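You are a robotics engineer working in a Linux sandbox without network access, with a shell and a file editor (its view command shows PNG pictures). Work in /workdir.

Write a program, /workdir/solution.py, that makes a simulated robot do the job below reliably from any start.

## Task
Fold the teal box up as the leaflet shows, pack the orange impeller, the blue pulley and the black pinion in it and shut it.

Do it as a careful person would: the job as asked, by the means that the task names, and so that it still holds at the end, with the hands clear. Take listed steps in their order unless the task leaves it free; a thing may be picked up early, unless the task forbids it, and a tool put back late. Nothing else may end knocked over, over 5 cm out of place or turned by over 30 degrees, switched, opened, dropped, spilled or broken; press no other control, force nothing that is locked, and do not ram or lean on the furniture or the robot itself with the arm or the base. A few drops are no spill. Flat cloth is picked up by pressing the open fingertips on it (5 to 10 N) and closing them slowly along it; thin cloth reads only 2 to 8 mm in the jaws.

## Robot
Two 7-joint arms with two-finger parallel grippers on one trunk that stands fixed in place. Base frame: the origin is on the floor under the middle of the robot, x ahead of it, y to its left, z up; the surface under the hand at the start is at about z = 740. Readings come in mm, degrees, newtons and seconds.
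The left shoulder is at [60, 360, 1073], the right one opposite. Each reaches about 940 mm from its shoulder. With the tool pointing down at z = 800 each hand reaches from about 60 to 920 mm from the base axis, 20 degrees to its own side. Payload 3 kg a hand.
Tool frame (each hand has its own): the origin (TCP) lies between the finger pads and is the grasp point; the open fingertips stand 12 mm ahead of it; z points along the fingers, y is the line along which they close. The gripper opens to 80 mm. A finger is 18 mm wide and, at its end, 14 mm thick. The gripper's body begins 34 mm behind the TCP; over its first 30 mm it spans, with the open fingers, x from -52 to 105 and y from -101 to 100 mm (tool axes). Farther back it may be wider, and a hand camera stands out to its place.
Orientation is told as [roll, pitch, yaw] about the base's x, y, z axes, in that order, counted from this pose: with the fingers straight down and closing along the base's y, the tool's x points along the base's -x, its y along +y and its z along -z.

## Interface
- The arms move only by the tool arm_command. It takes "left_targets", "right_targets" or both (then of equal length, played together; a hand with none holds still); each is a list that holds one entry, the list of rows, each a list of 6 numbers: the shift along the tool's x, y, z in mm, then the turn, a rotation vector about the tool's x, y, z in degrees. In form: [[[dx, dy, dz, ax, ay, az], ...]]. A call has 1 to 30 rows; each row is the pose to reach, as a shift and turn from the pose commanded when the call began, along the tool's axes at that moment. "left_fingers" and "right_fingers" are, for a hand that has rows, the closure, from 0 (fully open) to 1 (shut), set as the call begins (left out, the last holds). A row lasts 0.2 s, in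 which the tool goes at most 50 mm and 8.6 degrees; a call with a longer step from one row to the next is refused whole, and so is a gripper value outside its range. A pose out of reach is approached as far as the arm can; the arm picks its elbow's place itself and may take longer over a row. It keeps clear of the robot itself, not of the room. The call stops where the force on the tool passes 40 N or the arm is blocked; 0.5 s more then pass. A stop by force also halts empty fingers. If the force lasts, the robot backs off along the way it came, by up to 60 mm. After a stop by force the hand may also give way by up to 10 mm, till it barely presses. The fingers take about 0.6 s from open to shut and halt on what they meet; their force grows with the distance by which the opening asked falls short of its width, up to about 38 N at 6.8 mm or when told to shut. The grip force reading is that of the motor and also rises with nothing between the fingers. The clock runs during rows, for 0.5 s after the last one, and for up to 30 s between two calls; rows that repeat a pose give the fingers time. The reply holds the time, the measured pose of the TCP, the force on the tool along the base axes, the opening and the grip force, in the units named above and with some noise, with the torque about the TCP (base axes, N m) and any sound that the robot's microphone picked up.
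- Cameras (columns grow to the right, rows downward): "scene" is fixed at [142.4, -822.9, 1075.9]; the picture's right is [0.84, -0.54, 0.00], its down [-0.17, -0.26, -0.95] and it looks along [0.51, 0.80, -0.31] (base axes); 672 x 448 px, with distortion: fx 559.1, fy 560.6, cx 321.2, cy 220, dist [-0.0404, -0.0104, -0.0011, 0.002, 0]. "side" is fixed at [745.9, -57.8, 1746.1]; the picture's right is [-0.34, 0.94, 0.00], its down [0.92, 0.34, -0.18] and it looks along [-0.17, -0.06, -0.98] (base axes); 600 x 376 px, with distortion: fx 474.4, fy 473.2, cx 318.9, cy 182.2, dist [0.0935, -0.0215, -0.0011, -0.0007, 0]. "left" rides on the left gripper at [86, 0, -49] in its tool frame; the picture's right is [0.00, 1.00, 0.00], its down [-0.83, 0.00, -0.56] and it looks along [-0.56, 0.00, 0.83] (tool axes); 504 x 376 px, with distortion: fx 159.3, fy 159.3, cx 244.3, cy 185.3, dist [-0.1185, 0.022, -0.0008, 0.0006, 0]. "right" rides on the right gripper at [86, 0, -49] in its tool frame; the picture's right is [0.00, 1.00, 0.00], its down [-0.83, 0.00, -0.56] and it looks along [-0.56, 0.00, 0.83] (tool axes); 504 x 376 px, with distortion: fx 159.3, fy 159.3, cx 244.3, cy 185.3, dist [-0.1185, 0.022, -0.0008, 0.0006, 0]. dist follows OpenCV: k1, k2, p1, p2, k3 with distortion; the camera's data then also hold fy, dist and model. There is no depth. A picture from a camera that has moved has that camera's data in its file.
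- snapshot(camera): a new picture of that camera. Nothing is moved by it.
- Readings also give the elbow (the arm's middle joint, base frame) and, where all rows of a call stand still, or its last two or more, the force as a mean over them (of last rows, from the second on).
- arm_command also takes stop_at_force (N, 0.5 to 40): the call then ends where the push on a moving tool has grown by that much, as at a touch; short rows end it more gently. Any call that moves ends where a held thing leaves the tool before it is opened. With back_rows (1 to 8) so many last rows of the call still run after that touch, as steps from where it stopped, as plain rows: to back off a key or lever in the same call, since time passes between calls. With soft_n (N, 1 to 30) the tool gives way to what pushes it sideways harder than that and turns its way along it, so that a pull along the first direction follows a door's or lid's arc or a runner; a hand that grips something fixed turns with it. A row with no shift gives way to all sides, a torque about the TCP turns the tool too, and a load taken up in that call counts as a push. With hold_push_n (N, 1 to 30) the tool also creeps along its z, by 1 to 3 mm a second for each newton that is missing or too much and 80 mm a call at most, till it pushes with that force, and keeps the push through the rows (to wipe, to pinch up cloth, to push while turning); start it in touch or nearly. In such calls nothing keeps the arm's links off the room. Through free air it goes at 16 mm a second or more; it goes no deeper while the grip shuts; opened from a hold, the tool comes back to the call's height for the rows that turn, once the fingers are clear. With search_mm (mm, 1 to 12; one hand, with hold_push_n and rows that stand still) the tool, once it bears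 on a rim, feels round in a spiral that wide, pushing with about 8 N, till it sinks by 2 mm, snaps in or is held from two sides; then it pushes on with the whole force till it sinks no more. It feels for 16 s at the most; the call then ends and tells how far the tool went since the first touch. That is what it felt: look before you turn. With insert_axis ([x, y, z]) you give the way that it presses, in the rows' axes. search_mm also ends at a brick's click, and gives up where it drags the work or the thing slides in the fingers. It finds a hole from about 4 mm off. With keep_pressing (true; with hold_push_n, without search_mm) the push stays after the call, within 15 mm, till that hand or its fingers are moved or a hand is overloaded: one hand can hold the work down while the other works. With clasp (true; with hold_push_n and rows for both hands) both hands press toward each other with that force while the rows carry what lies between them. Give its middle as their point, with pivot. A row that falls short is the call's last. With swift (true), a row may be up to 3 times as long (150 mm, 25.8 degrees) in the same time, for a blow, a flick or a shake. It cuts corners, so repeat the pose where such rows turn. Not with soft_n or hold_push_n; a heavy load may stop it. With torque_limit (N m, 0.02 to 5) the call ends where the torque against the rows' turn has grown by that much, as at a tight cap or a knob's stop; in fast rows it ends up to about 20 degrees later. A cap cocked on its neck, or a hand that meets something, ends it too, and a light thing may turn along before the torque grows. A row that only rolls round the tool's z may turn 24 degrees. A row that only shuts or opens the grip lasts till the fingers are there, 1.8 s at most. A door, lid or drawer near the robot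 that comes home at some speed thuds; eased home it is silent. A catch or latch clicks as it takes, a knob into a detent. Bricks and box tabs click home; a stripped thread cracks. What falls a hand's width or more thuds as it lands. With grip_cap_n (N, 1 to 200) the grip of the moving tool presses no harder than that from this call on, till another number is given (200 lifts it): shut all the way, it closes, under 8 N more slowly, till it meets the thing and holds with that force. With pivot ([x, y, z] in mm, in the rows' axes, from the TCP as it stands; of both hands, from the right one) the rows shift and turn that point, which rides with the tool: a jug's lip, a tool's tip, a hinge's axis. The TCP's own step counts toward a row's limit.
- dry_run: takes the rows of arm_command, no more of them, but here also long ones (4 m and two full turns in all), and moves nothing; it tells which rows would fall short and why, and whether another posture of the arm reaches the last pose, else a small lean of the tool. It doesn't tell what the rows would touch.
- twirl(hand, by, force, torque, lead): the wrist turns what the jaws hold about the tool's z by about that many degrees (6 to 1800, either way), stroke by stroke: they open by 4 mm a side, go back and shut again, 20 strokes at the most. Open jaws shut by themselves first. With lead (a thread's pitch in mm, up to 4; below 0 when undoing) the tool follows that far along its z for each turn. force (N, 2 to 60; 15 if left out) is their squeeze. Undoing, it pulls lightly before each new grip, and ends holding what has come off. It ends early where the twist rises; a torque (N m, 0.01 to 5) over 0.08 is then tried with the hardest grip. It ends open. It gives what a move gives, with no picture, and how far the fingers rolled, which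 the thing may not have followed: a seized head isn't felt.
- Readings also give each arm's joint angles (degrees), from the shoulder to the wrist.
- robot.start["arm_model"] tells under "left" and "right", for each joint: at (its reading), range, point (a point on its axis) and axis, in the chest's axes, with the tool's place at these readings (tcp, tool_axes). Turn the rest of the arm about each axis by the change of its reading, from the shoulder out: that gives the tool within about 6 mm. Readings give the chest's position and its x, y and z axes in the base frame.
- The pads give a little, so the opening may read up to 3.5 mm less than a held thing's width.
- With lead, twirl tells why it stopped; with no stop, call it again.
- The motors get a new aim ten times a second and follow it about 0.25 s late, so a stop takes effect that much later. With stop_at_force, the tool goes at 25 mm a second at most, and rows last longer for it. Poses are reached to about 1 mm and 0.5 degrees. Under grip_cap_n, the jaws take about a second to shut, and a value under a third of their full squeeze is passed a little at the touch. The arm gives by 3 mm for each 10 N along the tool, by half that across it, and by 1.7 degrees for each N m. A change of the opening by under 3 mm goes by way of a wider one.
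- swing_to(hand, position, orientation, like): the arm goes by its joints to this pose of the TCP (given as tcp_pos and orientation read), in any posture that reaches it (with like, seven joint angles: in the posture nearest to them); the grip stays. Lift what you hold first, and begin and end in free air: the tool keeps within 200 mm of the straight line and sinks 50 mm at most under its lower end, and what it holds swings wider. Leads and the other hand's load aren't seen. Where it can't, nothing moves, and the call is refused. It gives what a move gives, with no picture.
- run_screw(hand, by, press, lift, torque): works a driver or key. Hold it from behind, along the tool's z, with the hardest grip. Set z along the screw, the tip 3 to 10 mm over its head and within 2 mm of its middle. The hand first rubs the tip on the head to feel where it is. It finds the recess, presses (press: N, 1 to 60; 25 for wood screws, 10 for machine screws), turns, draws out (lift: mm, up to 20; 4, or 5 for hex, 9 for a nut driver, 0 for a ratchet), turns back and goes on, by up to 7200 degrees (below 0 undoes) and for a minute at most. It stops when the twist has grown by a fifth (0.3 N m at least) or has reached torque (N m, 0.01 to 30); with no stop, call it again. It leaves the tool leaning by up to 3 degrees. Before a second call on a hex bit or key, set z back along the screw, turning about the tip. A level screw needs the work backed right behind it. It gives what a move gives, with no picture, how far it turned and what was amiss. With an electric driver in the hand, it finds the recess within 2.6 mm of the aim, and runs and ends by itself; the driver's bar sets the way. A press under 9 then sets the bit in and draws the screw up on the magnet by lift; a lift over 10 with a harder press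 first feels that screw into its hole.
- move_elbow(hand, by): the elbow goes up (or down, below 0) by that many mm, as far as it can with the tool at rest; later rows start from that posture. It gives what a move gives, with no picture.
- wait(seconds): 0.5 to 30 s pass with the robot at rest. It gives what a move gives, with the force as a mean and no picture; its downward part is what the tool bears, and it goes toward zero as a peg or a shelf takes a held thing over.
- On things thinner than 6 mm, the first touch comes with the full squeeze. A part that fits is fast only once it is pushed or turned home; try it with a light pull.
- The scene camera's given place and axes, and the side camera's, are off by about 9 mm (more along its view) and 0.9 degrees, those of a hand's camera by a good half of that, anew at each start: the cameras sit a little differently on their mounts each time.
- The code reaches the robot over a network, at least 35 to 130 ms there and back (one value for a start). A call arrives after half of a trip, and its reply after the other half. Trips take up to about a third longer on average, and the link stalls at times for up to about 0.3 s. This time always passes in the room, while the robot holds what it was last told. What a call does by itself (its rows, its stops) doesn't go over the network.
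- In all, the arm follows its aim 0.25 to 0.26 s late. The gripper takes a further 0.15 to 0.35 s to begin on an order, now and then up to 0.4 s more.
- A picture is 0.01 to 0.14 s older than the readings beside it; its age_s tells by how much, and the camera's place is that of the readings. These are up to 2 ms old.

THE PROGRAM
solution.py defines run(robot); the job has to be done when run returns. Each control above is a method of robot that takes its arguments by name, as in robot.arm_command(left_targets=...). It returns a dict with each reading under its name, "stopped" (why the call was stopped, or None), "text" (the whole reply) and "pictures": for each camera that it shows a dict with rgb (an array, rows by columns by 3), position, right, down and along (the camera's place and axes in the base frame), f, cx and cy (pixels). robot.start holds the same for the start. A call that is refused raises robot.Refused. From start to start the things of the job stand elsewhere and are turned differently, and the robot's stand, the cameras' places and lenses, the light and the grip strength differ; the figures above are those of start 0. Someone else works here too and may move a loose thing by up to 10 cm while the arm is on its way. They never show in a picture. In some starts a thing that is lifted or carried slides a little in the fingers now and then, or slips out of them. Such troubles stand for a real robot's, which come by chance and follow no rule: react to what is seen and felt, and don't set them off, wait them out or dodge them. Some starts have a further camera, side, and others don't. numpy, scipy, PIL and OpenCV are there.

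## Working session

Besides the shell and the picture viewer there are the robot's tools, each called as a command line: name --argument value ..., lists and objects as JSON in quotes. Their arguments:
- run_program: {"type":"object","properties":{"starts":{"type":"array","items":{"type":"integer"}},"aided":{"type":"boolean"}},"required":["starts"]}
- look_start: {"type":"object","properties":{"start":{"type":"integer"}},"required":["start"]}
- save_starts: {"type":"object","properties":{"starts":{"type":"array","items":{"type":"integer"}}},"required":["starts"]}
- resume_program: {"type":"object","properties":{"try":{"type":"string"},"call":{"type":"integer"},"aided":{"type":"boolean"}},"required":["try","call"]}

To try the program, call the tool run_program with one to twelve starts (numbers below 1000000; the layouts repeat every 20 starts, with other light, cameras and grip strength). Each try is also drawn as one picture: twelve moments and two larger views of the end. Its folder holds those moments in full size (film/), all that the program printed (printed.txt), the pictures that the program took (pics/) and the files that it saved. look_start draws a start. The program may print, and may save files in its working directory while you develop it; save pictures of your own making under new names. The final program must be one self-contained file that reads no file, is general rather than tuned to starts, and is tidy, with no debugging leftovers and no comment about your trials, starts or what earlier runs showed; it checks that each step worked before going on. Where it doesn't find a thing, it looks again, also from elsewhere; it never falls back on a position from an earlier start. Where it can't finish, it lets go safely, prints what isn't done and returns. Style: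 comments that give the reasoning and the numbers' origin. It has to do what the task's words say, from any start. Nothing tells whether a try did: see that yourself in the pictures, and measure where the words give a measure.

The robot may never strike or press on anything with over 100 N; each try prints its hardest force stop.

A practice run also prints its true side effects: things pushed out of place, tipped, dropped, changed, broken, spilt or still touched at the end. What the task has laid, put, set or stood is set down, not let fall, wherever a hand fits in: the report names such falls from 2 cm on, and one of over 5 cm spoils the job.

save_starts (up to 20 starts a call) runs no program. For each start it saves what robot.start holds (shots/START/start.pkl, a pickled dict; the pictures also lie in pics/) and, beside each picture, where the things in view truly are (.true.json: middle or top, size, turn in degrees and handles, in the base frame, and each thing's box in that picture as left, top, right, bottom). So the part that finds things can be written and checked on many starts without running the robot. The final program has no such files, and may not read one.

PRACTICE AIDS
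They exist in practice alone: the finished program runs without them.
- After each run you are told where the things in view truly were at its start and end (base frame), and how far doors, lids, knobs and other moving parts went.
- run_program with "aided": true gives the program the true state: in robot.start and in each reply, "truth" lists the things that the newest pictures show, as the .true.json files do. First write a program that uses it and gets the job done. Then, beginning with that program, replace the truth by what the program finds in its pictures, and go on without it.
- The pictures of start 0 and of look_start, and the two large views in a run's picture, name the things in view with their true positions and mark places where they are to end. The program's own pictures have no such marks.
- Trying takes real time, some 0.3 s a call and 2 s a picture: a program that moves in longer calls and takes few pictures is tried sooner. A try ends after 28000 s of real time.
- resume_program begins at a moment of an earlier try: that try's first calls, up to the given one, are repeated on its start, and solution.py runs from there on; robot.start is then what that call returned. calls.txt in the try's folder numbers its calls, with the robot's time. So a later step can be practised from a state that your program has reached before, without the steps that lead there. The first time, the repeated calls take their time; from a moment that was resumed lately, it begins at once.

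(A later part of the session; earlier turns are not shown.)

View /workdir/dev/v/a.png

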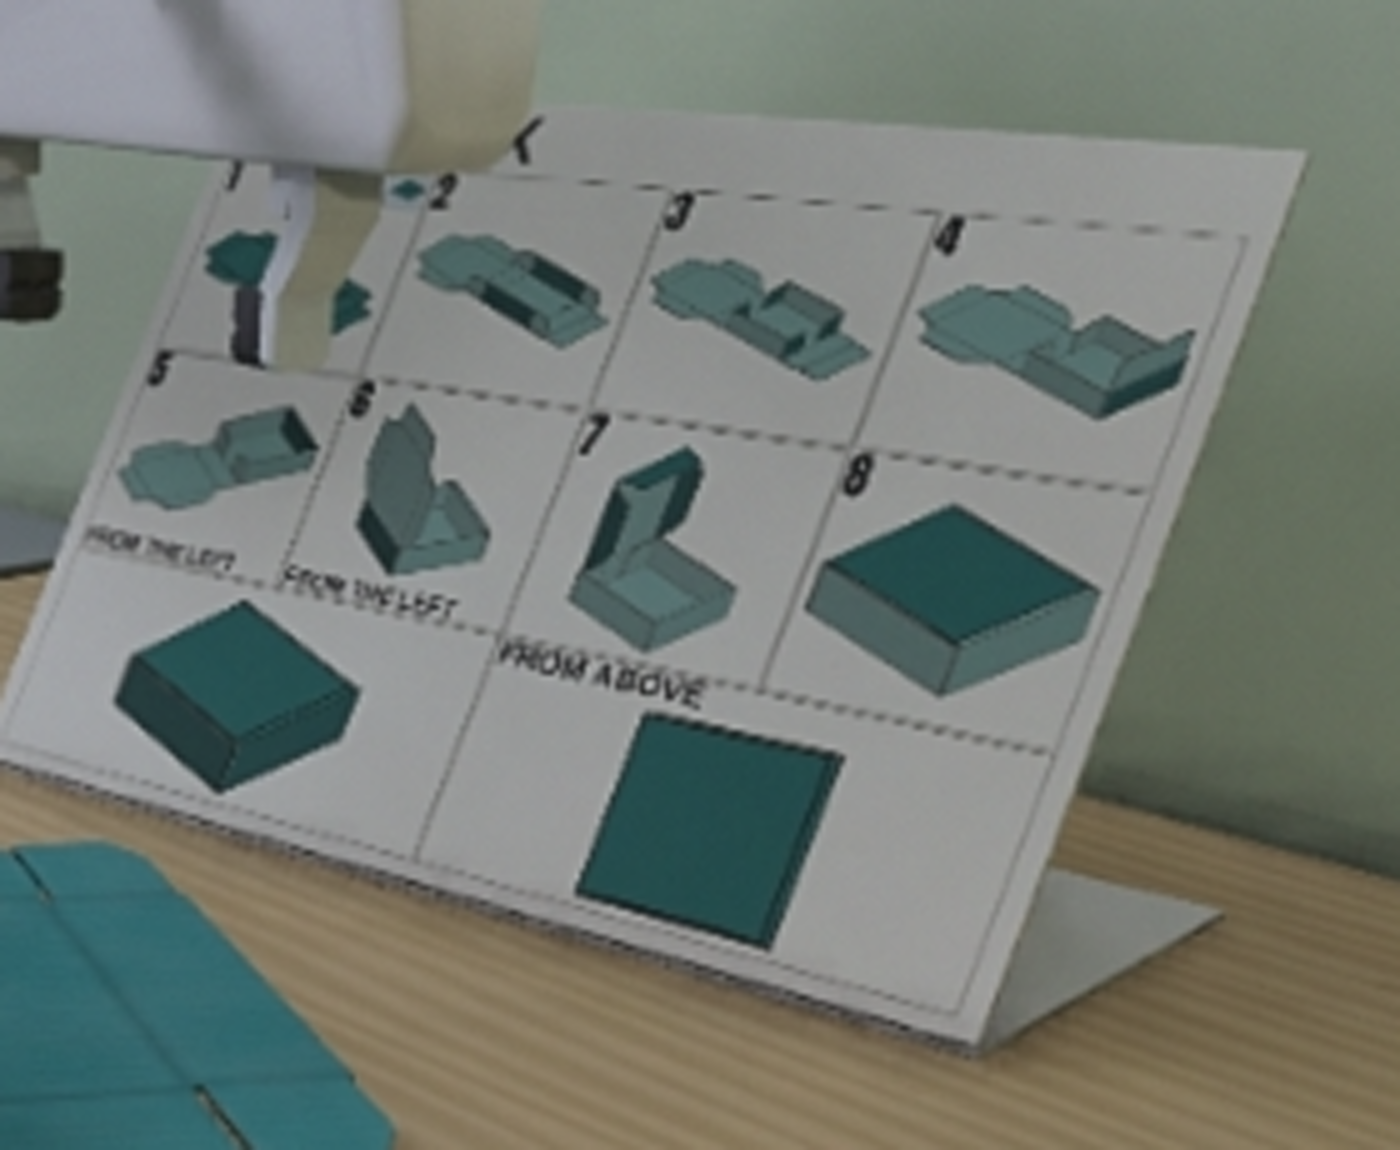

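View /workdir/dev/v/b.png

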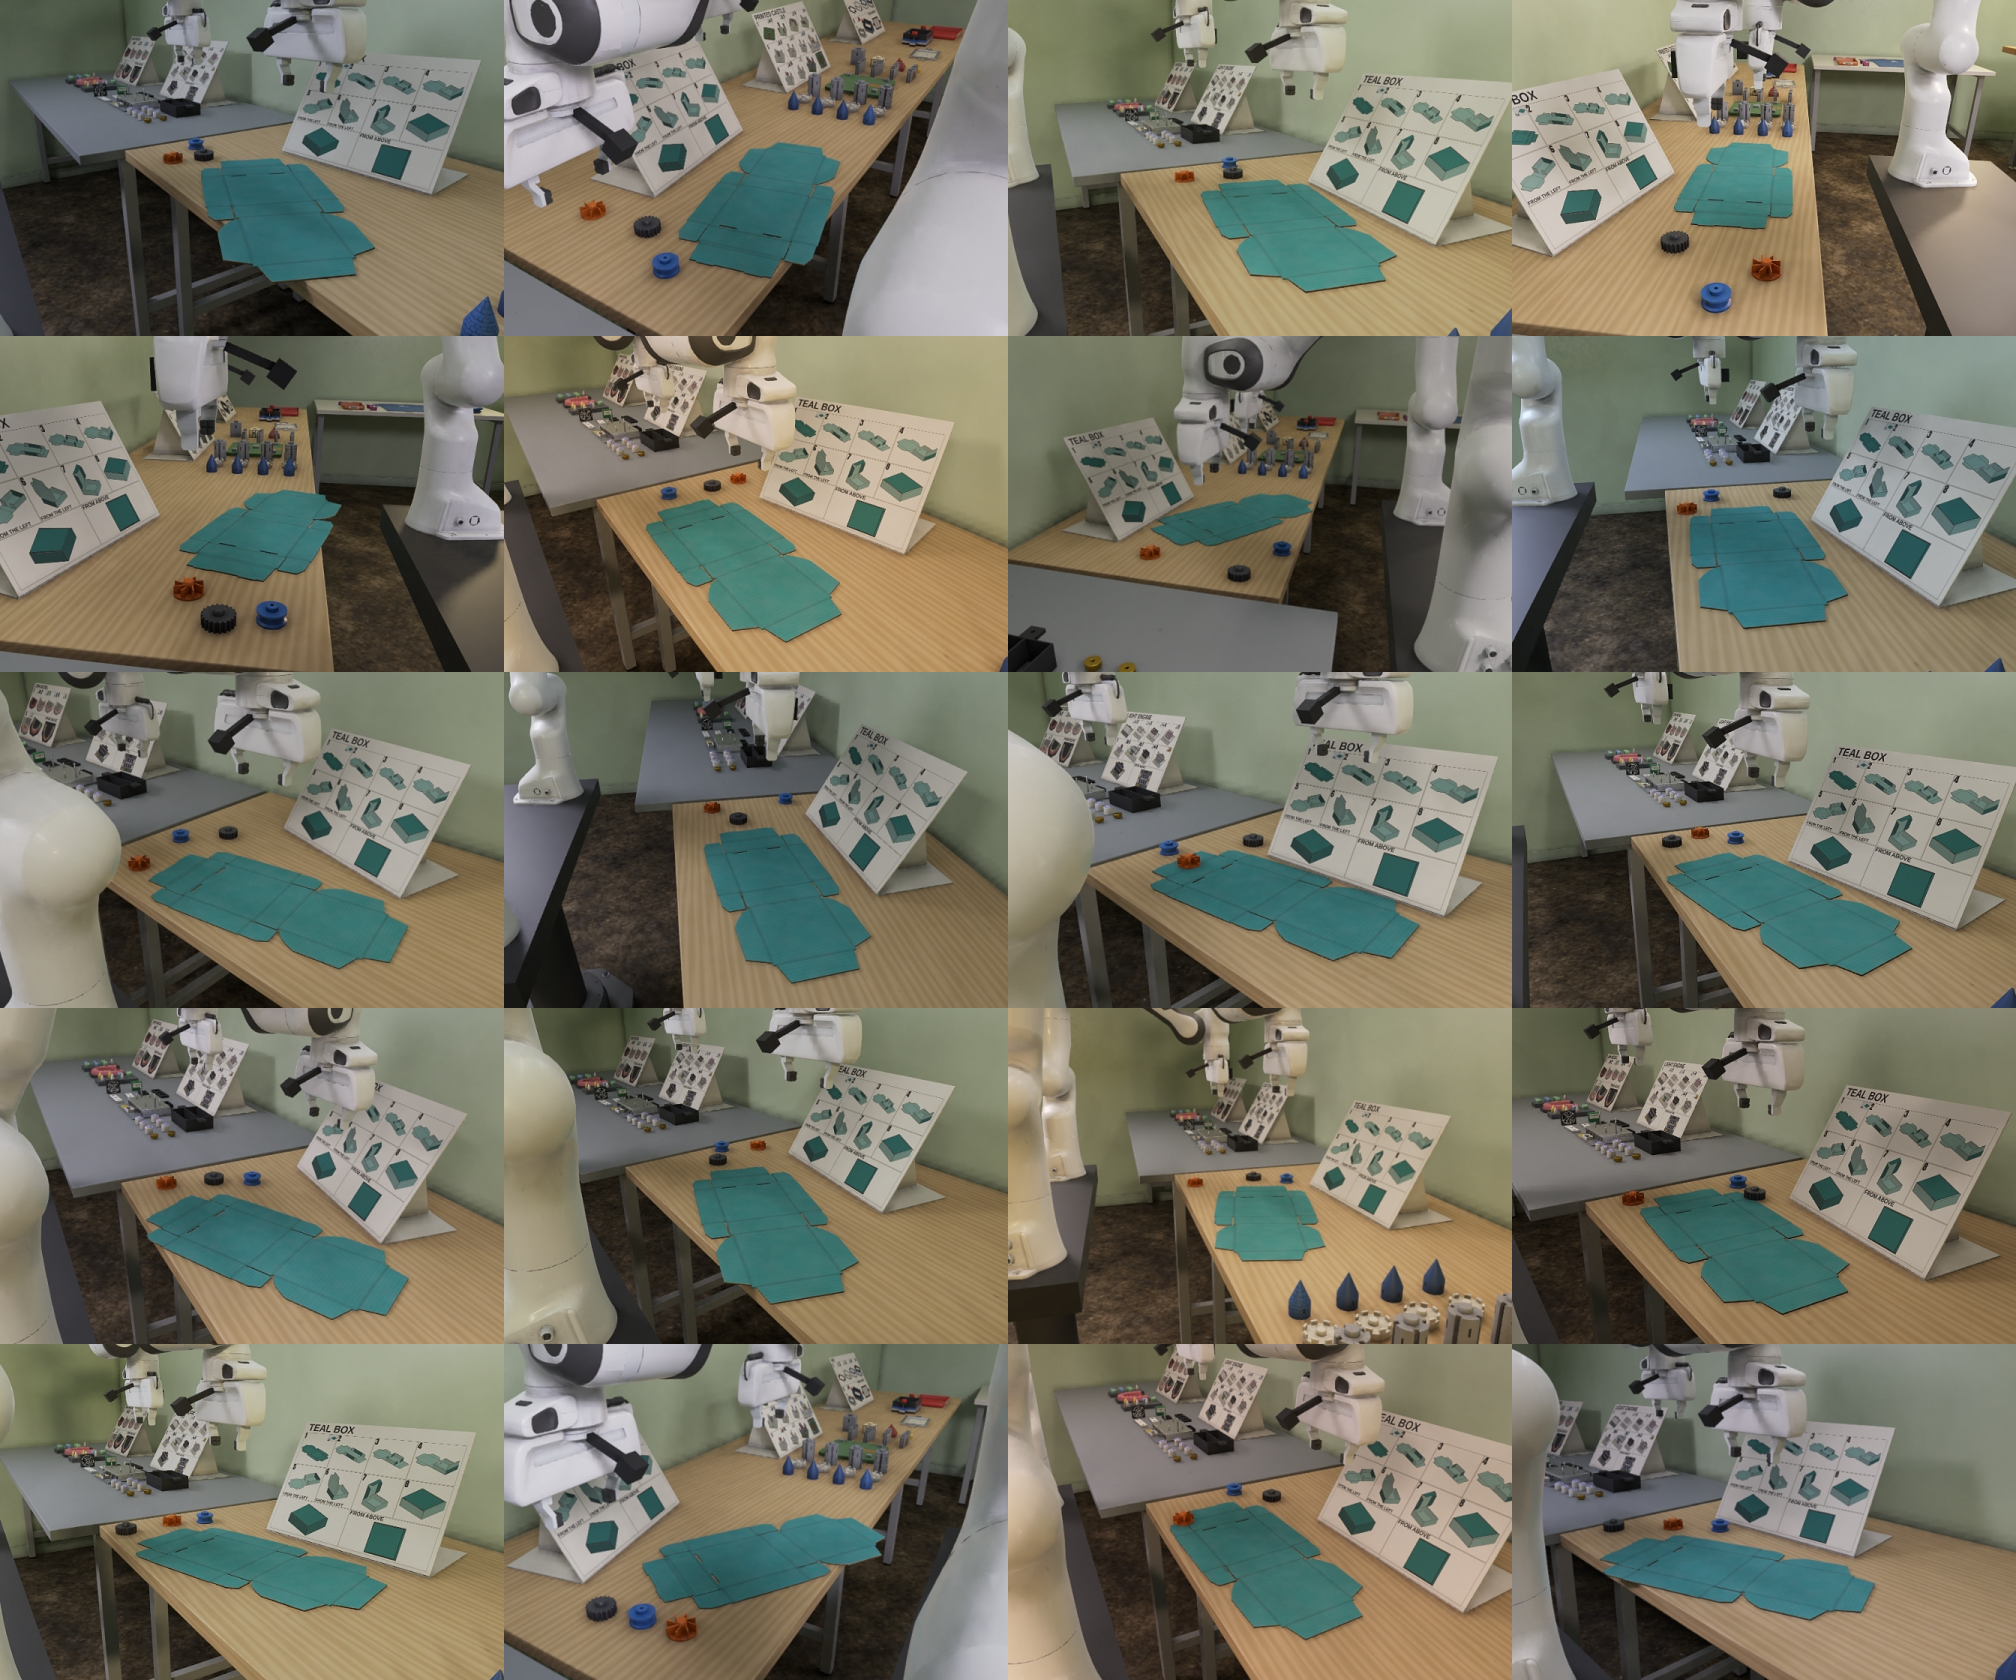

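```bash
cd /workdir; cat > dev/tr.py <<'E'
import json,glob,pickle,numpy as np
def truth(i):
    T={}
    for f in sorted(glob.glob(f'/workdir/shots/{i}/pics/*.true.json')):
        for t in json.load(open(f))['things']:
            T.setdefault(t['name'],t)
    return T
def start(i): return pickle.load(open(f'/workdir/shots/{i}/start.pkl','rb'))
if __name__=='__main__':
    for i in range(20):
        T=truth(i); s=start(i)
        b=T['teal box']
        print(i,b['centre'],b['size'],b['yaw'],b['foot_top_z'],[ (T[n]['centre'],T[n]['size']) for n in('orange impeller','blue pulley','black pinion')])
        print('   ',s['left_tcp_pos'],s['left_orientation'],s['right_tcp_pos'],s['right_orientation'],s['chest position'],s['chest axes'][0],list(s['pictures']))
    names=set()
    for i in range(20): names|=set(truth(i))
    print(names)
    for n in sorted(names):
        L=[]
        for i in range(20):
            T=truth(i)
            if n not in T or 'pivot' not in T[n]: continue
            b=T['teal box']; a=np.radians(b['yaw']); R=np.array([[np.cos(a),np.sin(a),0],[-np.sin(a),np.cos(a),0],[0,0,1]])
            c=np.array(b['centre']); t=T[n]
            h=t.get('handles',[t['centre']])[0]
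            L.append(np.r_[R@(t['centre']-c),R@(t['pivot']-c),R@t['axis'],R@(h-c),t['shut_open']])
        if L: print(n,len(L),np.round(np.mean(L,0),1),'sd',np.round(np.std(L,0).max(),1))
E
python3 dev/tr.py
```

```text
0 [643.0, -149.0, 741.0] [163.0, 173.0, 3.0] 155.0 [740.0, 743.0] [([558.0, 134.0, 752.0], [52.0, 52.0, 24.0]), ([665.0, 211.0, 753.0], [46.0, 46.0, 27.0]), ([635.0, 109.0, 753.0], [52.0, 52.0, 26.0])]
    [655.6, 222.0, 987.0] [0.0, 0.0, 0.0] [602.0, -310.5, 987.7] [0.0, 0.0, 0.0] [0.1, -0.1, 1073.0] [1.0, 0.0004, 0.0] ['scene', 'right', 'left', 'side']
1 [450.0, -61.0, 742.0] [163.0, 173.0, 3.0] -168.0 [740.0, 743.0] [([746.0, 129.0, 752.0], [52.0, 52.0, 24.0]), ([499.0, 186.0, 753.0], [46.0, 46.0, 27.0]), ([607.0, 115.0, 753.0], [52.0, 52.0, 26.0])]
    [503.1, 326.6, 984.2] [0.0, 0.0, 0.0] [654.1, -193.8, 1064.5] [0.0, 0.0, 0.0] [0.0, -0.0, 1073.0] [1.0, 0.0004, 0.0] ['scene', 'right', 'left', 'side']
2 [580.0, -120.0, 742.0] [163.0, 173.0, 3.0] 170.0 [740.0, 743.0] [([476.0, 163.0, 752.0], [52.0, 52.0, 24.0]), ([633.0, 243.0, 753.0], [46.0, 46.0, 27.0]), ([599.0, 138.0, 753.0], [52.0, 52.0, 26.0])]
    [526.1, 197.0, 1032.7] [0.0, 0.0, 0.0] [596.4, -205.5, 987.3] [0.0, 0.0, 0.0] [-0.1, 0.2, 1073.2] [1.0, 0.0, 0.0] ['scene', 'right', 'left', 'side']
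3 [523.0, -204.0, 742.0] [163.0, 173.0, 3.0] -179.0 [740.0, 743.0] [([431.0, 131.0, 752.0], [52.0, 52.0, 24.0]), ([500.0, 218.0, 753.0], [46.0, 46.0, 27.0]), ([605.0, 73.0, 753.0], [52.0, 52.0, 26.0])]
    [518.0, 137.5, 1020.1] [0.0, 0.0, 0.0] [477.4, -221.9, 1003.9] [0.0, 0.0, 0.0] [0.1, 0.1, 1073.0] [1.0, 0.0, 0.0] ['scene', 'right', 'left', 'side']
4 [462.0, -231.0, 741.0] [163.0, 173.0, 3.0] 164.0 [740.0, 743.0] [([560.0, 32.0, 752.0], [52.0, 52.0, 24.0]), ([421.0, 93.0, 753.0], [46.0, 46.0, 27.0]), ([497.0, 112.0, 753.0], [52.0, 52.0, 26.0])]
    [510.6, 159.0, 1029.7] [0.0, 0.0, 0.0] [599.9, -315.6, 1001.0] [0.0, 0.0, 0.0] [0.0, 0.0, 1072.8] [1.0, 0.0004, 0.0] ['scene', 'right', 'left', 'side']
5 [517.0, -173.0, 741.0] [163.0, 173.0, 3.0] 178.0 [740.0, 743.0] [([746.0, 88.0, 752.0], [52.0, 52.0, 24.0]), ([518.0, 101.0, 753.0], [46.0, 46.0, 27.0]), ([649.0, 82.0, 753.0], [52.0, 52.0, 26.0])]
    [541.7, 199.0, 980.9] [0.0, 0.0, 0.0] [515.7, -303.7, 977.4] [0.0, 0.0, 0.0] [0.0, -0.0, 1072.9] [1.0, 0.0004, 0.0] ['scene', 'right', 'left', 'side']
6 [634.0, -141.0, 741.0] [163.0, 173.0, 3.0] 146.0 [740.0, 743.0] [([729.0, 137.0, 752.0], [52.0, 52.0, 24.0]), ([420.0, 29.0, 753.0], [46.0, 46.0, 27.0]), ([489.0, 184.0, 753.0], [52.0, 52.0, 26.0])]
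    [543.6, 232.6, 989.8] [0.0, 0.0, 0.0] [586.6, -270.3, 1002.4] [0.0, 0.0, 0.0] [-0.1, -0.1, 1073.0] [1.0, 0.0004, 0.0] ['scene', 'right', 'left', 'side']
7 [562.0, -63.0, 742.0] [163.0, 173.0, 3.0] 176.0 [740.0, 743.0] [([437.0, 135.0, 752.0], [52.0, 52.0, 24.0]), ([511.0, 227.0, 753.0], [46.0, 46.0, 27.0]), ([713.0, 214.0, 753.0], [52.0, 52.0, 26.0])]
    [529.0, 320.5, 1008.3] [0.0, 0.0, 0.0] [670.0, -163.3, 985.6] [0.0, 0.0, 0.0] [-0.0, 0.0, 1073.0] [1.0, 0.0, 0.0] ['scene', 'right', 'left', 'side']
8 [505.0, -224.0, 742.0] [163.0, 173.0, 3.0] -169.0 [740.0, 743.0] [([418.0, 25.0, 752.0], [52.0, 52.0, 24.0]), ([581.0, 70.0, 753.0], [46.0, 46.0, 27.0]), ([684.0, -7.0, 753.0], [52.0, 52.0, 26.0])]
    [496.5, 129.7, 990.9] [0.0, 0.0, 0.0] [457.9, -331.1, 1035.6] [0.0, 0.0, 0.0] [0.0, 0.1, 1073.0] [1.0, 0.0004, 0.0] ['scene', 'right', 'left', 'side']
9 [648.0, -224.0, 742.0] [163.0, 173.0, 3.0] -176.0 [740.0, 743.0] [([558.0, 130.0, 752.0], [52.0, 52.0, 24.0]), ([799.0, 151.0, 753.0], [46.0, 46.0, 27.0]), ([624.0, 35.0, 753.0], [52.0, 52.0, 26.0])]
    [563.6, 262.0, 1064.7] [0.0, 0.0, 0.0] [617.2, -314.5, 1060.8] [0.0, 0.0, 0.0] [0.0, -0.1, 1073.0] [1.0, 0.0, 0.0] ['scene', 'right', 'left', 'side']
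10 [590.0, -52.0, 741.0] [163.0, 173.0, 3.0] -172.0 [740.0, 743.0] [([569.0, 101.0, 755.0], [52.0, 52.0, 24.0]), ([584.0, 201.0, 753.0], [46.0, 46.0, 27.0]), ([769.0, 99.0, 753.0], [52.0, 52.0, 26.0])]
    [462.1, 252.0, 1022.6] [0.0, 0.0, 0.0] [634.1, -252.9, 1028.0] [0.0, 0.0, 0.0] [-0.1, -0.0, 1072.9] [1.0, 0.0, 0.0] ['scene', 'right', 'left', 'side']
11 [594.0, -193.0, 742.0] [163.0, 173.0, 3.0] -169.0 [740.0, 743.0] [([613.0, 176.0, 752.0], [52.0, 52.0, 24.0]), ([684.0, 91.0, 753.0], [46.0, 46.0, 27.0]), ([520.0, 135.0, 753.0], [52.0, 52.0, 26.0])]
    [495.7, 181.9, 1061.2] [0.0, 0.0, 0.0] [575.8, -281.4, 988.5] [0.0, 0.0, 0.0] [0.1, 0.1, 1073.0] [1.0, 0.0004, 0.0] ['scene', 'right', 'left', 'side']
12 [490.0, -113.0, 742.0] [163.0, 173.0, 3.0] -153.0 [740.0, 743.0] [([437.0, 178.0, 752.0], [52.0, 52.0, 24.0]), ([646.0, 99.0, 753.0], [46.0, 46.0, 27.0]), ([557.0, 146.0, 753.0], [52.0, 52.0, 26.0])]
    [577.7, 267.3, 1029.5] [0.0, 0.0, 0.0] [670.8, -155.9, 985.1] [0.0, 0.0, 0.0] [0.0, 0.0, 1073.0] [1.0, 0.0, 0.0] ['scene', 'right', 'left', 'side']
13 [513.0, -187.0, 741.0] [163.0, 173.0, 3.0] 158.0 [740.0, 743.0] [([743.0, 111.0, 752.0], [52.0, 52.0, 24.0]), ([637.0, 161.0, 753.0], [46.0, 46.0, 27.0]), ([570.0, 73.0, 753.0], [52.0, 52.0, 26.0])]
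    [571.5, 242.7, 1052.1] [0.0, 0.0, 0.0] [538.5, -317.6, 1036.1] [0.0, 0.0, 0.0] [0.1, 0.1, 1073.0] [1.0, 0.0004, 0.0] ['scene', 'right', 'left', 'side']
14 [628.0, -177.0, 742.0] [163.0, 173.0, 3.0] 165.0 [740.0, 743.0] [([483.0, 95.0, 752.0], [52.0, 52.0, 24.0]), ([779.0, 44.0, 753.0], [46.0, 46.0, 27.0]), ([683.0, 104.0, 753.0], [52.0, 52.0, 26.0])]
    [599.1, 261.6, 1022.5] [0.0, 0.0, 0.0] [647.8, -257.6, 1063.5] [0.0, 0.0, 0.0] [0.1, 0.1, 1073.0] [1.0, 0.0004, 0.0] ['scene', 'right', 'left', 'side']
15 [534.0, -124.0, 742.0] [163.0, 173.0, 3.0] 174.0 [740.0, 743.0] [([431.0, 88.0, 752.0], [52.0, 52.0, 24.0]), ([701.0, 48.0, 753.0], [46.0, 46.0, 27.0]), ([683.0, -52.0, 755.0], [52.0, 52.0, 26.0])]
    [501.5, 225.2, 1057.6] [0.0, 0.0, 0.0] [564.7, -224.6, 997.5] [0.0, 0.0, 0.0] [-0.1, 0.1, 1073.0] [1.0, 0.0004, 0.0] ['scene', 'right', 'left', 'side']
16 [558.0, -53.0, 741.0] [163.0, 173.0, 3.0] -161.0 [740.0, 743.0] [([556.0, 214.0, 752.0], [52.0, 52.0, 24.0]), ([641.0, 189.0, 753.0], [46.0, 46.0, 27.0]), ([428.0, 203.0, 753.0], [52.0, 52.0, 26.0])]
    [549.7, 366.5, 1004.1] [0.0, 0.0, 0.0] [536.9, -110.5, 988.3] [0.0, 0.0, 0.0] [0.0, 0.2, 1072.9] [1.0, 0.0, 0.0] ['scene', 'right', 'left', 'side']
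17 [521.0, -100.0, 741.0] [163.0, 173.0, 3.0] 147.0 [740.0, 743.0] [([489.0, 151.0, 752.0], [52.0, 52.0, 24.0]), ([562.0, 163.0, 753.0], [46.0, 46.0, 27.0]), ([640.0, 182.0, 753.0], [52.0, 52.0, 26.0])]
    [549.2, 258.7, 993.2] [0.0, 0.0, 0.0] [511.5, -198.4, 1027.4] [0.0, 0.0, 0.0] [0.0, 0.2, 1073.1] [1.0, 0.0, 0.0] ['scene', 'right', 'left', 'side']
18 [487.0, -48.0, 741.0] [163.0, 173.0, 3.0] -178.0 [740.0, 743.0] [([395.0, 95.0, 755.0], [52.0, 52.0, 24.0]), ([584.0, 207.0, 753.0], [46.0, 46.0, 27.0]), ([660.0, 122.0, 753.0], [52.0, 52.0, 26.0])]
    [526.0, 317.1, 1065.3] [0.0, 0.0, 0.0] [582.0, -232.4, 995.6] [0.0, 0.0, 0.0] [0.1, -0.0, 1073.0] [1.0, 0.0, 0.0] ['scene', 'right', 'left', 'side']
19 [472.0, -176.0, 741.0] [163.0, 173.0, 3.0] -159.0 [740.0, 743.0] [([572.0, 61.0, 752.0], [52.0, 52.0, 24.0]), ([649.0, -33.0, 753.0], [46.0, 46.0, 27.0]), ([453.0, 148.0, 753.0], [52.0, 52.0, 26.0])]
    [638.9, 163.0, 1019.3] [0.0, 0.0, 0.0] [492.9, -312.0, 979.9] [0.0, 0.0, 0.0] [-0.2, 0.1, 1073.1] [1.0, 0.0004, 0.0] ['scene', 'right', 'left', 'side']
{'blue pulley', 'teal box lid flap', 'orange impeller', 'box leaflet', 'teal box wall top', 'teal box right lid wing', 'teal box inner wall', 'teal box left side', 'teal box lid', 'teal box right side', 'teal box left back ear', 'teal box front wall', 'black pinion', 'teal box back wall', 'teal box left lid wing', 'teal box', 'teal box right front ear', 'teal box left front ear', 'teal box inside', 'teal box right back ear'}
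teal box back wall 20 [-2.000e-01  1.122e+02  0.000e+00 -1.000e-01  8.640e+01  0.000e+00
  1.000e+00  0.000e+00  0.000e+00 -2.000e-01  1.122e+02  0.000e+00
  9.000e+01  0.000e+00] sd 0.7
teal box front wall 14 [ 2.000e-01 -1.122e+02  0.000e+00  1.000e-01 -8.670e+01  0.000e+00
 -1.000e+00 -0.000e+00  0.000e+00  2.000e-01 -1.122e+02  0.000e+00
  9.000e+01  0.000e+00] sd 0.6
teal box inner wall 10 [ 1.000e-01 -1.697e+02  0.000e+00  3.000e-01 -1.443e+02  0.000e+00
 -1.000e+00 -0.000e+00  0.000e+00  3.000e-01 -1.867e+02 -4.000e-01
  9.000e+01  0.000e+00] sd 1.0
teal box left back ear 20 [-107.2  111.6    0.  -107.9   83.1   -0.     1.     0.     0.   -97.
  133.5    0.    90.     0. ] sd 0.8
teal box left front ear 11 [-1.069e+02 -1.128e+02 -1.000e-01 -1.076e+02 -8.370e+01 -1.000e-01
 -1.000e+00 -0.000e+00  0.000e+00 -9.630e+01 -1.356e+02 -6.000e-01
  9.000e+01  0.000e+00] sd 0.8
teal box left lid wing 17 [ -97.1  222.5   -0.4  -77.1  219.3   -0.4   -0.     1.     0.  -112.1
  234.3   -0.4   90.     0. ] sd 1.3
teal box left side 19 [-1.071e+02 -4.000e-01 -1.000e-01 -8.150e+01 -4.000e-01  0.000e+00
 -0.000e+00  1.000e+00  0.000e+00 -1.071e+02 -4.000e-01 -1.000e-01
  9.000e+01  0.000e+00] sd 0.5
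teal box lid 20 [-3.000e-01  2.191e+02 -4.000e-01 -1.000e-01  1.376e+02 -4.000e-01
  1.000e+00  0.000e+00  0.000e+00 -3.000e-01  2.191e+02 -4.000e-01
  9.000e+01  0.000e+00] sd 1.2
teal box lid flap 9 [-2.000e-01  3.217e+02 -2.000e-01 -3.000e-01  3.005e+02 -2.000e-01
  1.000e+00  0.000e+00  0.000e+00 -2.000e-01  3.357e+02 -2.000e-01
  9.000e+01  0.000e+00] sd 2.0
teal box right back ear 18 [106.9 111.8   0.  107.8  83.2   0.    1.    0.    0.  102.7 133.7   0.
  90.    0. ] sd 0.8
teal box right front ear 9 [ 107.2 -112.7    0.   107.8  -83.3    0.    -1.    -0.     0.   102.7
 -135.5   -0.3   90.     0. ] sd 0.5
teal box right lid wing 16 [ 96.8 222.5  -0.4  77.1 219.5  -0.4   0.   -1.    0.  111.9 234.4  -0.4
  90.    0. ] sd 1.3
teal box right side 17 [ 1.073e+02  2.000e-01  0.000e+00  8.150e+01  1.000e-01  0.000e+00
  0.000e+00 -1.000e+00  0.000e+00  1.073e+02  2.000e-01  0.000e+00
  9.000e+01  0.000e+00] sd 0.6
teal box wall top 9 [   0.  -141.3    0.     0.2 -137.8    0.    -1.    -0.     0.     0.
 -141.3    0.    90.     0. ] sd 0.8
```

```bash
cd /workdir; cat > dev/rect0.py <<'E'
import sys; sys.path.insert(0,'/workdir/dev')
from tr import *
import cv2
def proj(p,P):
    d=P-p['position']; z=d@p['along']; x=d@p['right']/z; y=d@p['down']/z
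    k1,k2,p1,p2,k3=p['dist']; r2=x*x+y*y; s=1+k1*r2+k2*r2*r2+k3*r2**3
    xd=x*s+2*p1*x*y+p2*(r2+2*x*x); yd=y*s+p1*(r2+2*y*y)+2*p2*x*y
    return np.stack([p['f']*xd+p['cx'],p['fy']*yd+p['cy']],-1)
out=[]
for i,c in [(3,'scene'),(1,'scene'),(2,'right'),(7,'right')]:
    s=start(i);T=truth(i);b=T['teal box'];a=np.radians(b['yaw'])
    X,Y=np.meshgrid(np.arange(-160,160,.6),np.arange(370,-220,-.6))
    P=np.stack([b['centre'][0]+X*np.cos(a)-Y*np.sin(a),b['centre'][1]+X*np.sin(a)+Y*np.cos(a),0*X+743],-1)
    p=s['pictures'][c];uv=proj(p,P).astype(np.float32)
    out.append(cv2.remap(p['rgb'][...,::-1].copy(),uv[...,0],uv[...,1],cv2.INTER_CUBIC))
cv2.imwrite('dev/v/a.png',np.hstack(out))
for i in range(20):
    T=truth(i)
    if 'box leaflet' in T: print(i,T['box leaflet'])
E
python3 dev/rect0.py; python3 -c "
import cv2,numpy as np
ims=[cv2.imread(f'shots/{i}/pics/000_side.png') for i in range(20)]
ims=[cv2.resize(i,(480,300),interpolation=cv2.INTER_AREA) for i in ims]
cv2.imwrite('dev/v/b.png',np.vstack([np.hstack(ims[i*4:i*4+4]) for i in range(5)]))
"
```

```text
1 {'name': 'box leaflet', 'centre': [788.0, -185.0, 873.0], 'size': [420.0, 193.0, 265.0], 'yaw': -85.0, 'tilt': 0, 'foot_top_z': [740.0, 1005.0], 'box': [-112, 204, 161, 386]}
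2 {'name': 'box leaflet', 'centre': [835.0, -209.0, 873.0], 'size': [420.0, 193.0, 265.0], 'yaw': -92.0, 'tilt': 0, 'foot_top_z': [740.0, 1005.0], 'box': [-62, 201, 193, 345]}
4 {'name': 'box leaflet', 'centre': [860.0, -130.0, 873.0], 'size': [420.0, 193.0, 265.0], 'yaw': -105.0, 'tilt': 0, 'foot_top_z': [740.0, 1005.0], 'box': [22, 199, 225, 327]}
7 {'name': 'box leaflet', 'centre': [848.0, -197.0, 873.0], 'size': [420.0, 193.0, 265.0], 'yaw': -82.0, 'tilt': 0, 'foot_top_z': [740.0, 1005.0], 'box': [-102, 202, 162, 363]}
10 {'name': 'box leaflet', 'centre': [837.0, -191.0, 873.0], 'size': [420.0, 193.0, 265.0], 'yaw': -88.0, 'tilt': 0, 'foot_top_z': [740.0, 1005.0], 'box': [-12, 216, 188, 327]}
11 {'name': 'box leaflet', 'centre': [874.0, -284.0, 873.0], 'size': [420.0, 193.0, 265.0], 'yaw': -77.0, 'tilt': 0, 'foot_top_z': [740.0, 1005.0], 'box': [43, 201, 180, 305]}
12 {'name': 'box leaflet', 'centre': [864.0, -95.0, 873.0], 'size': [420.0, 193.0, 265.0], 'yaw': -100.0, 'tilt': 0, 'foot_top_z': [740.0, 1005.0], 'box': [-70, 189, 203, 342]}
13 {'name': 'box leaflet', 'centre': [836.0, -215.0, 873.0], 'size': [420.0, 193.0, 265.0], 'yaw': -101.0, 'tilt': 0, 'foot_top_z': [740.0, 1005.0], 'box': [-83, 173, 177, 315]}
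14 {'name': 'box leaflet', 'centre': [941.0, -222.0, 873.0], 'size': [420.0, 193.0, 265.0], 'yaw': -87.0, 'tilt': 0, 'foot_top_z': [740.0, 1005.0], 'box': [-104, 210, 170, 368]}
15 {'name': 'box leaflet', 'centre': [809.0, -328.0, 873.0], 'size': [420.0, 193.0, 265.0], 'yaw': -99.0, 'tilt': 0, 'foot_top_z': [740.0, 1005.0], 'box': [-86, 189, 159, 325]}
18 {'name': 'box leaflet', 'centre': [806.0, -251.0, 873.0], 'size': [420.0, 193.0, 265.0], 'yaw': -87.0, 'tilt': 0, 'foot_top_z': [740.0, 1005.0], 'box': [-87, 187, 156, 326]}
```

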